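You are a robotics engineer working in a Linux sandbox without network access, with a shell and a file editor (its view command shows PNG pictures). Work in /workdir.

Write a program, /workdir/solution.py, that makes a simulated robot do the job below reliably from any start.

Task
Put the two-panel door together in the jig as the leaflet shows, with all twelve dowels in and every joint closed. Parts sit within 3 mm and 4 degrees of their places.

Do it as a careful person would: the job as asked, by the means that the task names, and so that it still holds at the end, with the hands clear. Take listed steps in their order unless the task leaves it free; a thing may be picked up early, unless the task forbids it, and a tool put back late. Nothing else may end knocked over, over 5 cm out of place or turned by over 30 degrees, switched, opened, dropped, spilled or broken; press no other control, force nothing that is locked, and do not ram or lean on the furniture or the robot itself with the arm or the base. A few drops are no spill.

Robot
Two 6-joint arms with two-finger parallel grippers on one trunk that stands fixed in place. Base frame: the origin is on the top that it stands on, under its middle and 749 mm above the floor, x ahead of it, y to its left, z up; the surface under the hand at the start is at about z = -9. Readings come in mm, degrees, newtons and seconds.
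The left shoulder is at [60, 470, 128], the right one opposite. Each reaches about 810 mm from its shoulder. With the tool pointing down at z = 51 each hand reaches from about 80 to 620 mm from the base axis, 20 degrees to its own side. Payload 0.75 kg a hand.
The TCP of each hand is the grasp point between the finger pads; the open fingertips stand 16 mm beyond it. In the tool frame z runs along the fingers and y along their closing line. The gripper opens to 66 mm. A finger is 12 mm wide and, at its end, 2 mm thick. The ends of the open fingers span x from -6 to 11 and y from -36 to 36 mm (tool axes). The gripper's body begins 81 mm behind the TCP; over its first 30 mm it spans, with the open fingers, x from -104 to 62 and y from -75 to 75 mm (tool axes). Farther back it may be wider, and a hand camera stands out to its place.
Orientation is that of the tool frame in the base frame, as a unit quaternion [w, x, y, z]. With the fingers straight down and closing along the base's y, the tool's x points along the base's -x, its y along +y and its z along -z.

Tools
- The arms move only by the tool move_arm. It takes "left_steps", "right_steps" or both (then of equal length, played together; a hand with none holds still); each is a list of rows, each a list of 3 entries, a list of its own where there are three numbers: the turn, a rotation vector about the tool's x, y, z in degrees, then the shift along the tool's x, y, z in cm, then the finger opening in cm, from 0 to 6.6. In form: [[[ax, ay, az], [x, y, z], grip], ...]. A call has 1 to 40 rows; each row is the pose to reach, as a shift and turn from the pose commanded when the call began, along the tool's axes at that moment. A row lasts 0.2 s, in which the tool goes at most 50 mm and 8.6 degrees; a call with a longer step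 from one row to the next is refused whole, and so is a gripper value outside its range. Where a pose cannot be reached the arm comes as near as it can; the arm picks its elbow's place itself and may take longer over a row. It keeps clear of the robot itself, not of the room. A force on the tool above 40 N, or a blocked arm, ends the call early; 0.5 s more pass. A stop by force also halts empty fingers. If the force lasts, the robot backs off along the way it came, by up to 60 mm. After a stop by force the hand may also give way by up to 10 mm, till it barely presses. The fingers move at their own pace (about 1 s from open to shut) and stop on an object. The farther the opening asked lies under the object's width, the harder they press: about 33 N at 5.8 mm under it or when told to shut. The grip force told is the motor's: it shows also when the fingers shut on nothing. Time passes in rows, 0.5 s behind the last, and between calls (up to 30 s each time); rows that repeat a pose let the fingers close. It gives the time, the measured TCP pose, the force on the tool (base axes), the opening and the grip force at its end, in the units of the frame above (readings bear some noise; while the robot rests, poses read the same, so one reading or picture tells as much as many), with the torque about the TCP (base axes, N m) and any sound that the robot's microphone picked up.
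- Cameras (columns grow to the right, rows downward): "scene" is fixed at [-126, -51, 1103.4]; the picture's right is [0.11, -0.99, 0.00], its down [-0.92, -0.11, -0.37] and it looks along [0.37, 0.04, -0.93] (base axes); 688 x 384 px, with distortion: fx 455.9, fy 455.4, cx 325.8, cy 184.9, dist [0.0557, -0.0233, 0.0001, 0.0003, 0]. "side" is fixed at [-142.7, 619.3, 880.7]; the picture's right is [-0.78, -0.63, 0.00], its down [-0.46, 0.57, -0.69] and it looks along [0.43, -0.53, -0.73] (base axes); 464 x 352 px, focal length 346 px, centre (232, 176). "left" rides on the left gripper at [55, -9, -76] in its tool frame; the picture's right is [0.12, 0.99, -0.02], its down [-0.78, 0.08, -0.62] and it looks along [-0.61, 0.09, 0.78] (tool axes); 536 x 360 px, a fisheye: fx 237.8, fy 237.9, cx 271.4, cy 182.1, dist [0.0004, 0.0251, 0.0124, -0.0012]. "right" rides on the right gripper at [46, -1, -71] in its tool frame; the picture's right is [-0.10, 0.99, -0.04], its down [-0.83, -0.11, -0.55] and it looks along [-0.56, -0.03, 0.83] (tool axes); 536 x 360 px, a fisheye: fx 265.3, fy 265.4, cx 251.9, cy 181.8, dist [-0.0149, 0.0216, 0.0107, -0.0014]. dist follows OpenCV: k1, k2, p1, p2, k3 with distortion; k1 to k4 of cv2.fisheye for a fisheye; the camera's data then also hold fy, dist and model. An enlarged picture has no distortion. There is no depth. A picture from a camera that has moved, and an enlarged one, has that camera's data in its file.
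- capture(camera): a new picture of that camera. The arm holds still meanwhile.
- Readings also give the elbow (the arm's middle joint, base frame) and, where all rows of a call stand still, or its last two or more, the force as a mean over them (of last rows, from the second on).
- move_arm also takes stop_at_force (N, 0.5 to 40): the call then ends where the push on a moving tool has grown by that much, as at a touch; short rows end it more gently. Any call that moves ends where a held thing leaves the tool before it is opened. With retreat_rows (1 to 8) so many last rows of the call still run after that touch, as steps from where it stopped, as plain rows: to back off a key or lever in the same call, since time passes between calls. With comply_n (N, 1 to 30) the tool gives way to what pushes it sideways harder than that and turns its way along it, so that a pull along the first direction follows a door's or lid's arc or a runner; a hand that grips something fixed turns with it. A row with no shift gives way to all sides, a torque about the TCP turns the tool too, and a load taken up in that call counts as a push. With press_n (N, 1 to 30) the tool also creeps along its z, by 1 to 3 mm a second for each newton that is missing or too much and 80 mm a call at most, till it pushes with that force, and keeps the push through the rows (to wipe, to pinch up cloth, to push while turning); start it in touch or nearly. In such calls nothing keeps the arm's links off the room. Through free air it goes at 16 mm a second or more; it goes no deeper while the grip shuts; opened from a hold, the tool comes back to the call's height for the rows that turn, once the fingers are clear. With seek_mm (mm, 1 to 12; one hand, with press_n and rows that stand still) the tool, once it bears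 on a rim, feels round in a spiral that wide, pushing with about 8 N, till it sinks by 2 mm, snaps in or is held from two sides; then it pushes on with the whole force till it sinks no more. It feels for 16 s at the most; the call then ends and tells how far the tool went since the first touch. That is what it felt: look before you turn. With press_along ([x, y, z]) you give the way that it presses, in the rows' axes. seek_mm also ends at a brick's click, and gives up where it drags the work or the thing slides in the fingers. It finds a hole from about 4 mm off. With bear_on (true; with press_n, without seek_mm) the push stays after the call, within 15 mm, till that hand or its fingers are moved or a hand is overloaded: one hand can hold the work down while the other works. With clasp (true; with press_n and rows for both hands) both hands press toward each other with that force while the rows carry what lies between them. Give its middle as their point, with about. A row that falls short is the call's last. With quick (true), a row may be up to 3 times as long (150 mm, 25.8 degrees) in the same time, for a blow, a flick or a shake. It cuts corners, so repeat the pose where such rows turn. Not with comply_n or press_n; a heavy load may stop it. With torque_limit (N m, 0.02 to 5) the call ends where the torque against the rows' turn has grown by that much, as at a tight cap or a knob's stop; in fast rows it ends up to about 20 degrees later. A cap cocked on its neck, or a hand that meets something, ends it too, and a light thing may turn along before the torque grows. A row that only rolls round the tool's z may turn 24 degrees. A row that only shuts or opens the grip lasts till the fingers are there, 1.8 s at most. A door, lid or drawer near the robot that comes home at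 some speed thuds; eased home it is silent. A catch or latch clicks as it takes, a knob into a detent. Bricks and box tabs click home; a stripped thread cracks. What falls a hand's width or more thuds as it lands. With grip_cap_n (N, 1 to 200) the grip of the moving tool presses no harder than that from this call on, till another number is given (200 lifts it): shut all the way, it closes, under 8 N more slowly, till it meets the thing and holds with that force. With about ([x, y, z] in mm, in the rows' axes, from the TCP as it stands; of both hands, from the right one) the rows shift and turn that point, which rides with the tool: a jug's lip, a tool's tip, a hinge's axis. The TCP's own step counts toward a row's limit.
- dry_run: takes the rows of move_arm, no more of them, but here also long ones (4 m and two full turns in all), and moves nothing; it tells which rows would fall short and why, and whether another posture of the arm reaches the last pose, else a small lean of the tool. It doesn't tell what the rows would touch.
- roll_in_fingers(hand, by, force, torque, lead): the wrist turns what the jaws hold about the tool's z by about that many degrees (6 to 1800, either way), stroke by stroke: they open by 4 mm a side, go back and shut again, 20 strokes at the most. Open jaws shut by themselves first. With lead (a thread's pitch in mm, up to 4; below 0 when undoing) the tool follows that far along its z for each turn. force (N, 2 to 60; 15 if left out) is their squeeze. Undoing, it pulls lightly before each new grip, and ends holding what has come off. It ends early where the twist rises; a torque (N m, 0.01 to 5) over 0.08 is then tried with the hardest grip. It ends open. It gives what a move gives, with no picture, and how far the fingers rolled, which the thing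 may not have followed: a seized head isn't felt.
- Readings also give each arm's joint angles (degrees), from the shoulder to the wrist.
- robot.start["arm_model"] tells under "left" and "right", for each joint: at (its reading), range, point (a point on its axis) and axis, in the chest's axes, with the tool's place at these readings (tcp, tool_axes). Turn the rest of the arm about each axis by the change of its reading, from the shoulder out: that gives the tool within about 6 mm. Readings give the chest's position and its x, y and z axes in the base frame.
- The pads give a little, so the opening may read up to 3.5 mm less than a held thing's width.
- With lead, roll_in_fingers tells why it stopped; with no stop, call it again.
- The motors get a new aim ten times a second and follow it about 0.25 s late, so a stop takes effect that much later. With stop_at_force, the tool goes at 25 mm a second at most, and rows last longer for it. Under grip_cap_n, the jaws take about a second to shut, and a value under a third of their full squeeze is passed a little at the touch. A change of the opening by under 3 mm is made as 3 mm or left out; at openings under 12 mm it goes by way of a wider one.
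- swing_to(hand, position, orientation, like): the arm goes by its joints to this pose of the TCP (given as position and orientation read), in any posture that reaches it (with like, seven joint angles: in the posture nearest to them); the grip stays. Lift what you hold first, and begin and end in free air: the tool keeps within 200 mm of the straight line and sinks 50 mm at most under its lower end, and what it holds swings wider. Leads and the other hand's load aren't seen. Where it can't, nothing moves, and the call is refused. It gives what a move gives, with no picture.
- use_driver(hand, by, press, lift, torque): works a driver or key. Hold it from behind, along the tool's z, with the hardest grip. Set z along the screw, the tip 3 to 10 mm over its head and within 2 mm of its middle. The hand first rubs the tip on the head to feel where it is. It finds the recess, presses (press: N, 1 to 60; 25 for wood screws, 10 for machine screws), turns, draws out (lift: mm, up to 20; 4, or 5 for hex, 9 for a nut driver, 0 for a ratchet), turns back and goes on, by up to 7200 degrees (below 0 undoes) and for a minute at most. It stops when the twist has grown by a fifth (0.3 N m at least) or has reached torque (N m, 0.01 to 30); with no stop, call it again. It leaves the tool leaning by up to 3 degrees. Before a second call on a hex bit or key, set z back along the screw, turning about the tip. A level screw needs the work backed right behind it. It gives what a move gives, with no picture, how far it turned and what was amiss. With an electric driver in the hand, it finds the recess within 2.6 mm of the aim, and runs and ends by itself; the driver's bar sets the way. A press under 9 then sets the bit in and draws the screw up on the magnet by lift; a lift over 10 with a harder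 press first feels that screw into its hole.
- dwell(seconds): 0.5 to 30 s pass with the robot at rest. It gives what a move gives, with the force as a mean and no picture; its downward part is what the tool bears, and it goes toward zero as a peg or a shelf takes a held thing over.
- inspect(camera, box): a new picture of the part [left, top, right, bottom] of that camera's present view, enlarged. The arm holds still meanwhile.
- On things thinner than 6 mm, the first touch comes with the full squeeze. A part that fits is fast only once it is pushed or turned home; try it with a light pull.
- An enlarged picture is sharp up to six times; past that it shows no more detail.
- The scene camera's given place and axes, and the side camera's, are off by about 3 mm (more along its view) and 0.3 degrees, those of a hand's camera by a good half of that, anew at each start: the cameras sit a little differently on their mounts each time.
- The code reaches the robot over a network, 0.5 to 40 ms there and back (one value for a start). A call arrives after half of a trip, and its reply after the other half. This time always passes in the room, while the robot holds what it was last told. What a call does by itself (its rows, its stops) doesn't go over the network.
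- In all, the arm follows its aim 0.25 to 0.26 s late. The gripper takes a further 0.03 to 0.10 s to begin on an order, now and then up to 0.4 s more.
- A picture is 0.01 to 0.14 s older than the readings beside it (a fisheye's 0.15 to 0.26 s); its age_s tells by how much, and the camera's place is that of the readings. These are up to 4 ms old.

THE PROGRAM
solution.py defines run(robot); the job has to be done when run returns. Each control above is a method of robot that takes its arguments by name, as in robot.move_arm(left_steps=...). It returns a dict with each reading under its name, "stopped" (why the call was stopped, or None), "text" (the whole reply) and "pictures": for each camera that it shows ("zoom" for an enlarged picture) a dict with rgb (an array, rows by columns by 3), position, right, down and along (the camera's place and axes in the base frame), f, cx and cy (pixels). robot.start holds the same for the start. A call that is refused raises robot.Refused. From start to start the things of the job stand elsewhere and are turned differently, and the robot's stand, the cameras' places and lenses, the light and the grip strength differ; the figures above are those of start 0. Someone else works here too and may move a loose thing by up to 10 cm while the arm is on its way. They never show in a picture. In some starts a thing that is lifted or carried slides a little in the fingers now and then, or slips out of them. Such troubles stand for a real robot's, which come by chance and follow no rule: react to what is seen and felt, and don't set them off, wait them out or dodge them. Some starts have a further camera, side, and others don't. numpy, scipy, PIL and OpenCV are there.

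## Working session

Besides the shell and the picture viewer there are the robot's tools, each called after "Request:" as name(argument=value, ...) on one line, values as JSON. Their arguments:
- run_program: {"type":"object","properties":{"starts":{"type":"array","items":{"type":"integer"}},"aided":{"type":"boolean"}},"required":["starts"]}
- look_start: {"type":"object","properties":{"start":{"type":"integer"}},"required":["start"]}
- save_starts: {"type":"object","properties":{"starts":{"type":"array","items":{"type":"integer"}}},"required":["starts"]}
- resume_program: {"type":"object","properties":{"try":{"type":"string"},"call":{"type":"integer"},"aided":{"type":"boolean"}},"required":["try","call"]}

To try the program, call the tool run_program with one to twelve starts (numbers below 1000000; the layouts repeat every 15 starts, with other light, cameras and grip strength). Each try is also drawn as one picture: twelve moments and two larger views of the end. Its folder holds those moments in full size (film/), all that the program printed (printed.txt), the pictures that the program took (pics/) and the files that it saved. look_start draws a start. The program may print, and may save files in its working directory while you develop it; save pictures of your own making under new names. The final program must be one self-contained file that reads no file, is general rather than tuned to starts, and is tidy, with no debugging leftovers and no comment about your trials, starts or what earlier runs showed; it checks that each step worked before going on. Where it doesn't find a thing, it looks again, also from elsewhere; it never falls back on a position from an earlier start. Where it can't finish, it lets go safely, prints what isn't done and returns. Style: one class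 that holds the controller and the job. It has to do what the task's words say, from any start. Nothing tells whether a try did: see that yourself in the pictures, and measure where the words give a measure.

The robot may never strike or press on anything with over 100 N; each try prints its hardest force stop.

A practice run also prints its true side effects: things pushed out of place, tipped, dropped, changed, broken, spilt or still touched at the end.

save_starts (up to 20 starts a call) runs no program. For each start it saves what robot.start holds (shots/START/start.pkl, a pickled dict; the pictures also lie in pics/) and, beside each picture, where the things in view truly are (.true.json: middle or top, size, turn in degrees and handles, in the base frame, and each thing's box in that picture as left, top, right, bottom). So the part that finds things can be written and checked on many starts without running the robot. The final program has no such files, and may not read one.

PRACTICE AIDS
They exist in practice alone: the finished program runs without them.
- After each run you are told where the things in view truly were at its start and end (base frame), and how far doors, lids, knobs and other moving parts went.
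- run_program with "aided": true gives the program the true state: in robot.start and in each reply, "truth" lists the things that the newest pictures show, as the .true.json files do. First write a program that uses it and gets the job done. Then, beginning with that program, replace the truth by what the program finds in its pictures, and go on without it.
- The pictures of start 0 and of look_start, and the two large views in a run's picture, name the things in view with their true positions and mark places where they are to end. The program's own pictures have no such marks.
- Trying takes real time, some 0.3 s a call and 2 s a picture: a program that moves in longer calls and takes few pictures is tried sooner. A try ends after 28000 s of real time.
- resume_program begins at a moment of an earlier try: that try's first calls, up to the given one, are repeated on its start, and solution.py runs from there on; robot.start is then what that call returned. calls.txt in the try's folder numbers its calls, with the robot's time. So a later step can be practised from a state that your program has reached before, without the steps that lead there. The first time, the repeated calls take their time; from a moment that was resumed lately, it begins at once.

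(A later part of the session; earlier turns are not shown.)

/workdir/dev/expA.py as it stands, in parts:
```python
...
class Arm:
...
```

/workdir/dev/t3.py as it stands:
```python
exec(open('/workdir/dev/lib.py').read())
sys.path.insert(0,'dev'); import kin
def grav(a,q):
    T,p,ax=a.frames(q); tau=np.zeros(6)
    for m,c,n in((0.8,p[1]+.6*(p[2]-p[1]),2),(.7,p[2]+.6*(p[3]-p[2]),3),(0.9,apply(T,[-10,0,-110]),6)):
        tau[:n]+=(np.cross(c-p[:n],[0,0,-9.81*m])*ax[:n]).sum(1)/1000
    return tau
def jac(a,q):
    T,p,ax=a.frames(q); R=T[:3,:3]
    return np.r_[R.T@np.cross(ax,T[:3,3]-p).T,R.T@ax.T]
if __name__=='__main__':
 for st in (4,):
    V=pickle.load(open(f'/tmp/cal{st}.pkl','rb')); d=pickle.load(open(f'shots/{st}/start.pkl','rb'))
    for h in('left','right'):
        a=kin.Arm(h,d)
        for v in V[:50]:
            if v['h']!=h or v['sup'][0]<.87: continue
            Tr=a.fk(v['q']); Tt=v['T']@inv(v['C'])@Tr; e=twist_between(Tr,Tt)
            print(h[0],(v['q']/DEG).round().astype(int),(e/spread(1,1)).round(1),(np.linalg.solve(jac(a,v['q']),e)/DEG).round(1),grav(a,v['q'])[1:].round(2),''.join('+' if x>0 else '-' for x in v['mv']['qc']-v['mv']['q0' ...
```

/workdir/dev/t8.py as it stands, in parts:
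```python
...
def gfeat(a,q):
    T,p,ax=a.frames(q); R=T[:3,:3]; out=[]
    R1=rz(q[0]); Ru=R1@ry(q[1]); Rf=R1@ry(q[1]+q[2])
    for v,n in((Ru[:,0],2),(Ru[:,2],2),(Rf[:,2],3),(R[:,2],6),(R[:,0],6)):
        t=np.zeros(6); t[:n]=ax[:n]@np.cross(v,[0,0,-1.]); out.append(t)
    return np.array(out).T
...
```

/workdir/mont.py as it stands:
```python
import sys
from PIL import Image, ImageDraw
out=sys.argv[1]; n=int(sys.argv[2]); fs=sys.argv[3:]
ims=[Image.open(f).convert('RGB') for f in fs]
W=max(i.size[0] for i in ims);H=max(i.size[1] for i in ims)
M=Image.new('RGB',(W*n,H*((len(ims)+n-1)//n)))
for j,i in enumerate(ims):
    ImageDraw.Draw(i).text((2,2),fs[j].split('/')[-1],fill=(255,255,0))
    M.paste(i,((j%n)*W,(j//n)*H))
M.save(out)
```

View /tmp/a.png

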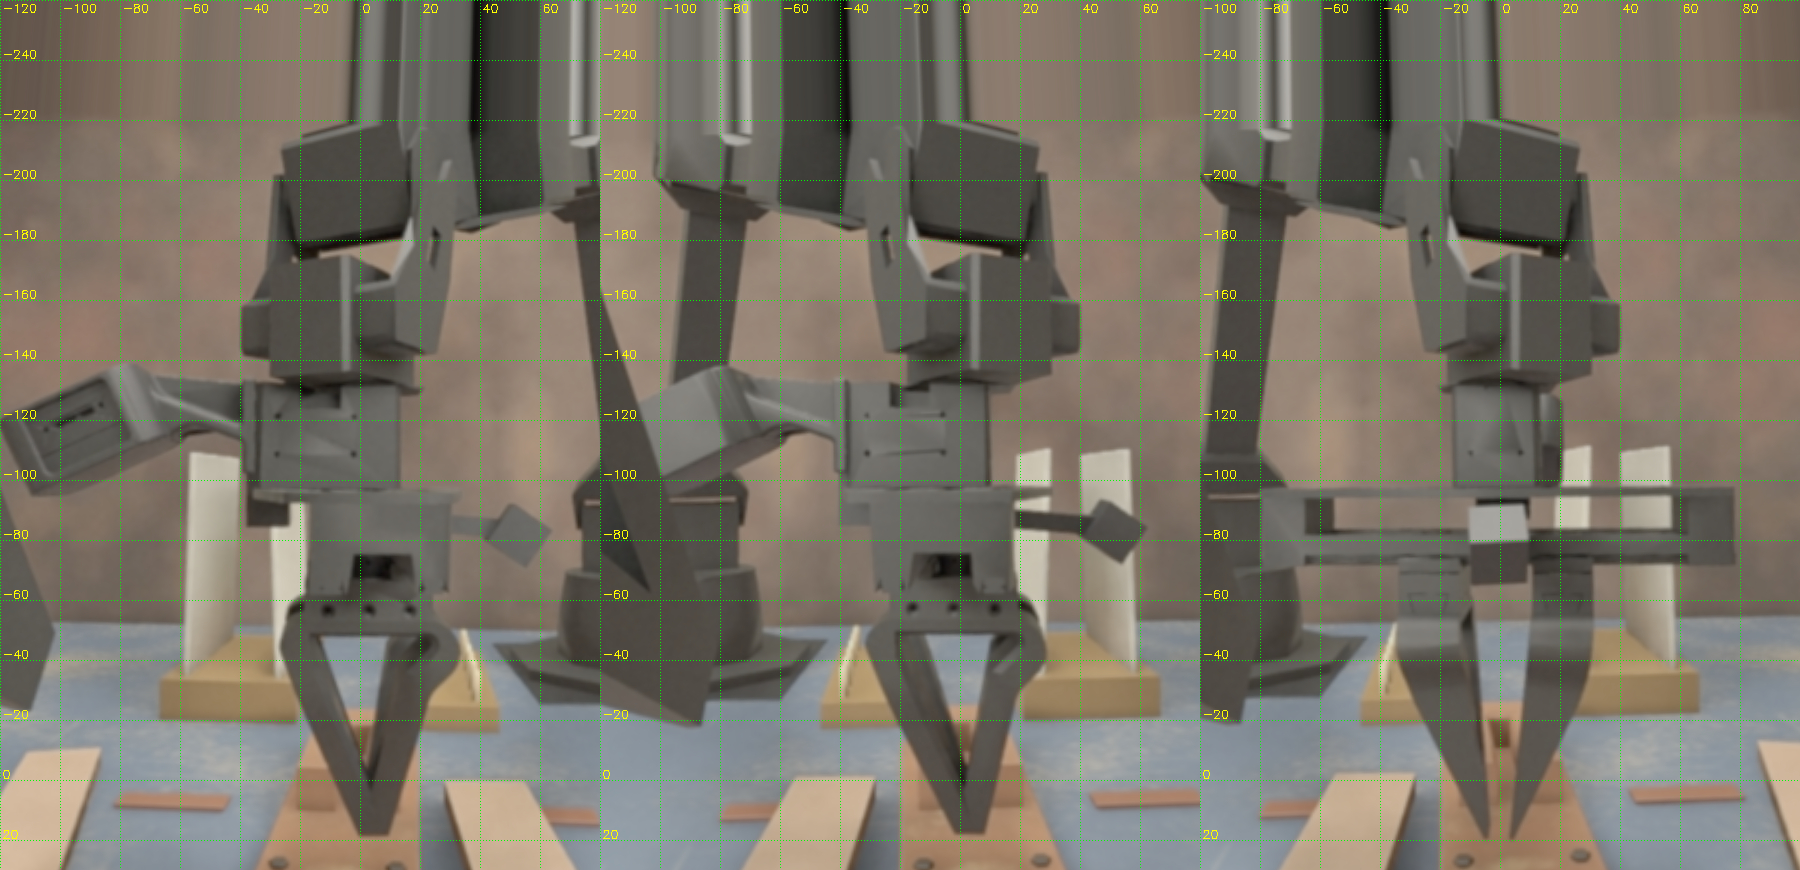

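```bash
cd /workdir
cat dev/servo.py; ls runs/006_start7 runs/007_start7 runs/008_start7; cat dev/t6.py
```

```text
def run(robot):
    arms={h:Arm(h,robot.start) for h in ('left','right')}
    log=[]; cmd={}
    def strip(r): return {k:v for k,v in r.items() if k not in('pictures','text')}
    def swing(h,q):
        T=arms[h].fk(q); r=robot.swing_to(hand=h,position=list(T[:3,3]),orientation=quat(T[:3,:3])); cmd[h]=q
    def play(tag,ds):
        kw={}
        for h,a in arms.items():
            T0=a.fk(cmd[h]); rows=[]
            for d in ds:
                D=inv(T0)@a.fk(base[h]+np.radians(d)); rows.append([list(np.degrees(Rot.from_matrix(D[:3,:3]).as_rotvec())),list(D[:3,3]/10),6.6])
            kw[h+'_steps']=rows; cmd[h]=base[h]+np.radians(ds[-1])
        r=robot.move_arm(**kw); log.append(dict(tag=tag,cmd=dict(cmd),r=strip(r),d=ds[-1]))
    base={}
    for h,sy in(('right',-1),('left',1)):
        base[h]=arms[h].ik(pose(Rx(-sy*.4)@Rz(-sy*np.pi/2)@DOWN,(300,sy*130,230))); swing(h,base[h])
    tk=360/4096
    for k in list(range(1,21))+list(range(19,-21,-1))+list(range(-19,1)): play('ramp',[k*tk])
    rng=np.random.default_rng(0)
    for i in range(12):
        c=rng.uniform(-1,1,6); play('dither',[c+a*(-1)**k for k,a in enumerate(np.linspace(1,0,11))])
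    for i in range(12):
        c=rng.uniform(-1,1,6); sg=(-1)**i; play('slow%+d'%sg,[c-sg*a for a in (1.5,3,2.5,1.8,1.2,.8,.5,.25,.1,0)])
    pickle.dump(dict(log=log,base=base),open('log.pkl','wb'))
runs/006_start7:
calls.txt
film
film.png
log.pkl
pics
printed.txt
solution.py

runs/007_start7:
calls.txt
film
film.png
pics
printed.txt
solution.py

runs/008_start7:
calls.txt
film
film.png
log.pkl
pics
printed.txt
solution.py
exec(open('/workdir/dev/t3.py').read().split("if __name")[0]); exec(open('dev/plot.py').read())
D=pickle.load(open('runs/006_start7/log.pkl','rb')); d=pickle.load(open('shots/7/start.pkl','rb')); L=D['log']
arms={h:kin.Arm(h,d) for h in('left','right')}
R=[l for l in L if l['tag']=='ramp']
def tq(a,r):
    T,p,ax=a.frames(a.q(r)); return np.cross(ax,T[:3,3]-p)@r[a.name+'_ft_force']/1000+ax@r[a.name+'_torque']
plot([('j%d'%j,[([l['d'] for l in R],[(a.q(l['r'])-D['base'][h])[j]/DEG for l in R]) for h,a in arms.items()]) for j in range(6)]+
 [('tau%d vs cmd-q'%j,[([(l['cmd'][h]-a.q(l['r']))[j]/DEG for l in R],[tq(a,l['r'])[j] for l in R]) for h,a in arms.items()]) for j in range(6)],'/tmp/a.png')
for tag in('dither','slow+1','slow-1'):
    for h,a in arms.items():
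        E=np.array([a.q(l['r'])-l['cmd'][h] for l in L if l['tag']==tag])/DEG; print(tag,h,E.mean(0),E.std(0))
print(grav(arms['right'],D['base']['right']))
```

```bash
cd /workdir && python3 dev/t6.py
```

```text
dither left [0.01 0.9  0.51 0.16 0.12 0.05] [0.16 0.13 0.25 0.07 0.15 0.19]
dither right [-0.02  0.9   0.62 -0.19  0.06 -0.08] [0.12 0.14 0.15 0.08 0.19 0.15]
slow+1 left [-0.3   0.28  0.15  0.06 -0.03 -0.06] [0.1  0.12 0.13 0.14 0.14 0.15]
slow+1 right [-0.25  0.33  0.18 -0.45 -0.06 -0.24] [0.12 0.07 0.16 0.07 0.19 0.2 ]
slow-1 left [0.29 1.54 0.79 0.37 0.4  0.38] [0.08 0.08 0.12 0.13 0.17 0.14]
slow-1 right [0.25 1.54 0.85 0.03 0.21 0.08] [0.14 0.11 0.22 0.06 0.17 0.25]
[ 0.    5.31  4.17 -0.26  0.27  0.  ]
```

View /tmp/a.png

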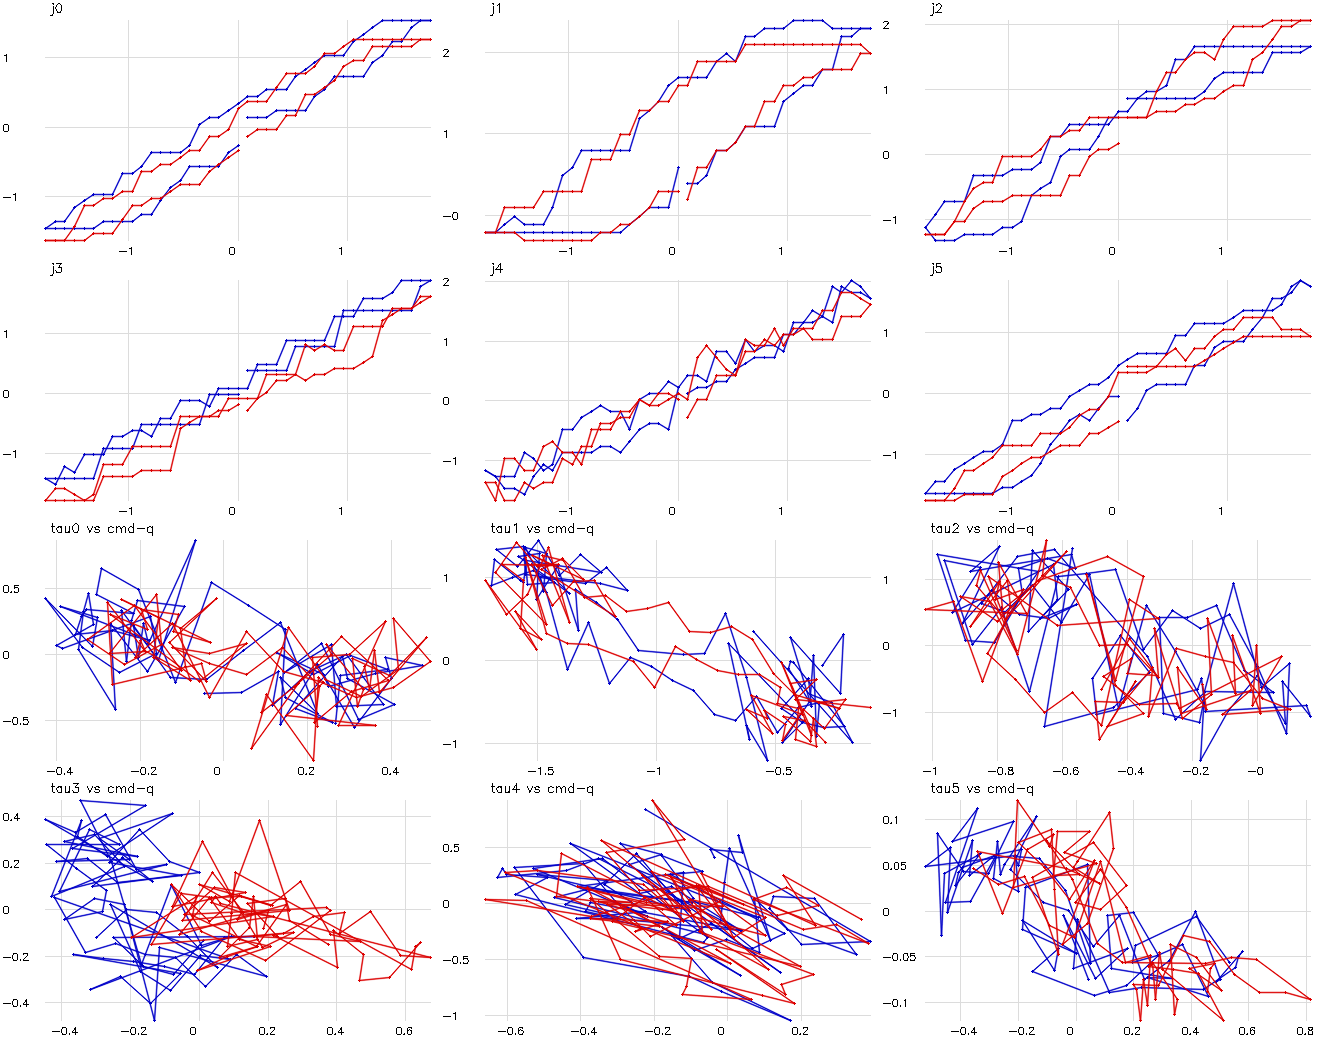

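```bash
cd /workdir && cat > dev/t8c.py <<'EOF'
exec(open('/workdir/dev/t8.py').read().split("for st in")[0])
K=np.array([43,265,227,78,37,10.4])
for st in (4,7,9):
    D=pickle.load(open(f'runs/005_start{st}/log.pkl','rb')); L=[l for l in D['log'] if l['kind']=='move']
    for h in('left','right'):
        a=kin.Arm(h,D['start']); A=[];b=[]
        for l in L:
            if l['h']!=h: continue
            q=a.q(l['r']); d=l['qc']-l['q0']; ok=abs(d)>.04
            A.append(np.c_[-np.diag(np.sign(d)),gfeat(a,q)/K[:,None]/DEG][ok]); b.append(((q-l['qc'])/DEG)[ok])
        A=np.concatenate(A); b=np.concatenate(b); x=np.linalg.lstsq(A,b,rcond=1e-6)[0]; print(st,h,x,(b-A@x).std().round(2))
    del D
EOF
python3 dev/t8c.py; python3 - <<'EOF'
import pickle,numpy as np,json,glob
np.set_printoptions(precision=0,suppress=True,linewidth=200)
for st in range(15):
    d=pickle.load(open(f'/workdir/shots/{st}/start.pkl','rb'))
    lf=[t for f in glob.glob(f'/workdir/shots/{st}/pics/*.true.json') for t in json.load(open(f))['things'] if t['name'] not in('door stile','single-grooved rail','twin-grooved rail','door panel','fluted dowel')]
    print(st,np.array(d['left_position']),np.array(d['left_joint angles'])[[0,1,3,5]],np.array(d['right_position']),np.array(d['right_joint angles'])[[0,1,3,5]],{t['name']:(t['centre'],t['size'],t['yaw'],t.get('tilt')) for t in lf})
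EOF
python3 mont.py /tmp/a.png 3 shots/{0,1,2,3,4,5,6,7,8,9,10,11,12,13,14}/pics/000_scene.png
```

```text
4 left [0.18 0.65 0.45 0.1  0.12 0.32 2.05 6.31 1.62 0.28 0.01] 0.27
4 right [ 0.29  0.68  0.58  0.2   0.09  0.29  1.71  5.95  1.71  0.41 -0.01] 0.24
7 left [0.3  0.66 0.57 0.18 0.1  0.38 1.39 5.67 2.05 0.45 0.02] 0.25
7 right [ 0.16  0.62  0.44  0.19  0.07  0.44  2.72  4.08  1.46  0.42 -0.03] 0.23
9 left [ 0.27  0.66  0.49  0.16  0.1   0.35  1.58  4.73  1.89  0.47 -0.02] 0.21
9 right [0.29 0.58 0.36 0.09 0.08 0.37 1.67 5.61 1.8  0.46 0.03] 0.22
0 [287. -10. 206.] [ 65.  46.  22. 114.] [ 330. -359.  273.] [ 22. -12.  94.  98.] {}
1 [287.  10. 214.] [ 64.  38.  36. 108.] [ 342. -296.  277.] [ 32.  -4.  85. 100.] {}
2 [394. 472. 202.] [ -0.  -4. 100.  86.] [ 311. -281.  333.] [ 37.  -4.  75. 111.] {'door leaflet': ([606.0, 302.0, 123.0], [419.0, 192.0, 264.0], -76.0, 0)}
3 [350.  31. 212.] [ 56.  44.  24. 113.] [ 348. -303.  279.] [ 30.  -4.  85. 100.] {}
4 [286.  21. 214.] [ 63.  33.  44. 104.] [ 277. -222.  299.] [ 49.  -3.  80. 104.] {}
5 [349.  41. 211.] [ 56.  39.  34. 108.] [ 306. -286.  344.] [ 37.  -5.  73. 113.] {}
6 [394. 469. 202.] [ 0. -4. 99. 86.] [ 304. -369.  299.] [ 22. -16.  93. 104.] {'door leaflet': ([620.0, 276.0, 132.0], [447.0, 205.0, 283.0], -86.0, 0)}
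7 [394. 471. 201.] [ -0.  -4. 100.  86.] [ 300. -376.  322.] [ 22. -16.  89. 108.] {'door leaflet': ([683.0, 291.0, 123.0], [392.0, 180.0, 248.0], -95.0, 0)}
8 [287.   6. 209.] [ 64.  38.  36. 107.] [ 308. -283.  318.] [ 37.  -6.  80. 108.] {'door leaflet': ([674.0, 159.0, 119.0], [395.0, 181.0, 249.0], -91.0, 0)}
9 [287.  10. 210.] [ 64.  37.  38. 106.] [ 345. -361.  241.] [ 21. -10.  98.  92.] {}
10 [349.  47. 210.] [ 56.  37.  38. 107.] [ 339. -245.  272.] [ 39.   1.  80. 100.] {}
11 [396. 472. 284.] [ -0.  -3.  82. 102.] [ 306. -341.  289.] [ 28. -14.  93. 102.] {}
12 [350.  36. 205.] [ 56.  40.  33. 108.] [ 285. -210.  287.] [ 49.  -1.  80. 102.] {}
13 [395. 469. 249.] [ 0. -4. 90. 95.] [ 386. -332.  256.] [23.  0. 85. 97.] {}
14 [396. 468. 277.] [  0.  -3.  84. 100.] [ 355. -402.  284.] [ 13.  -9.  90. 101.] {}
```

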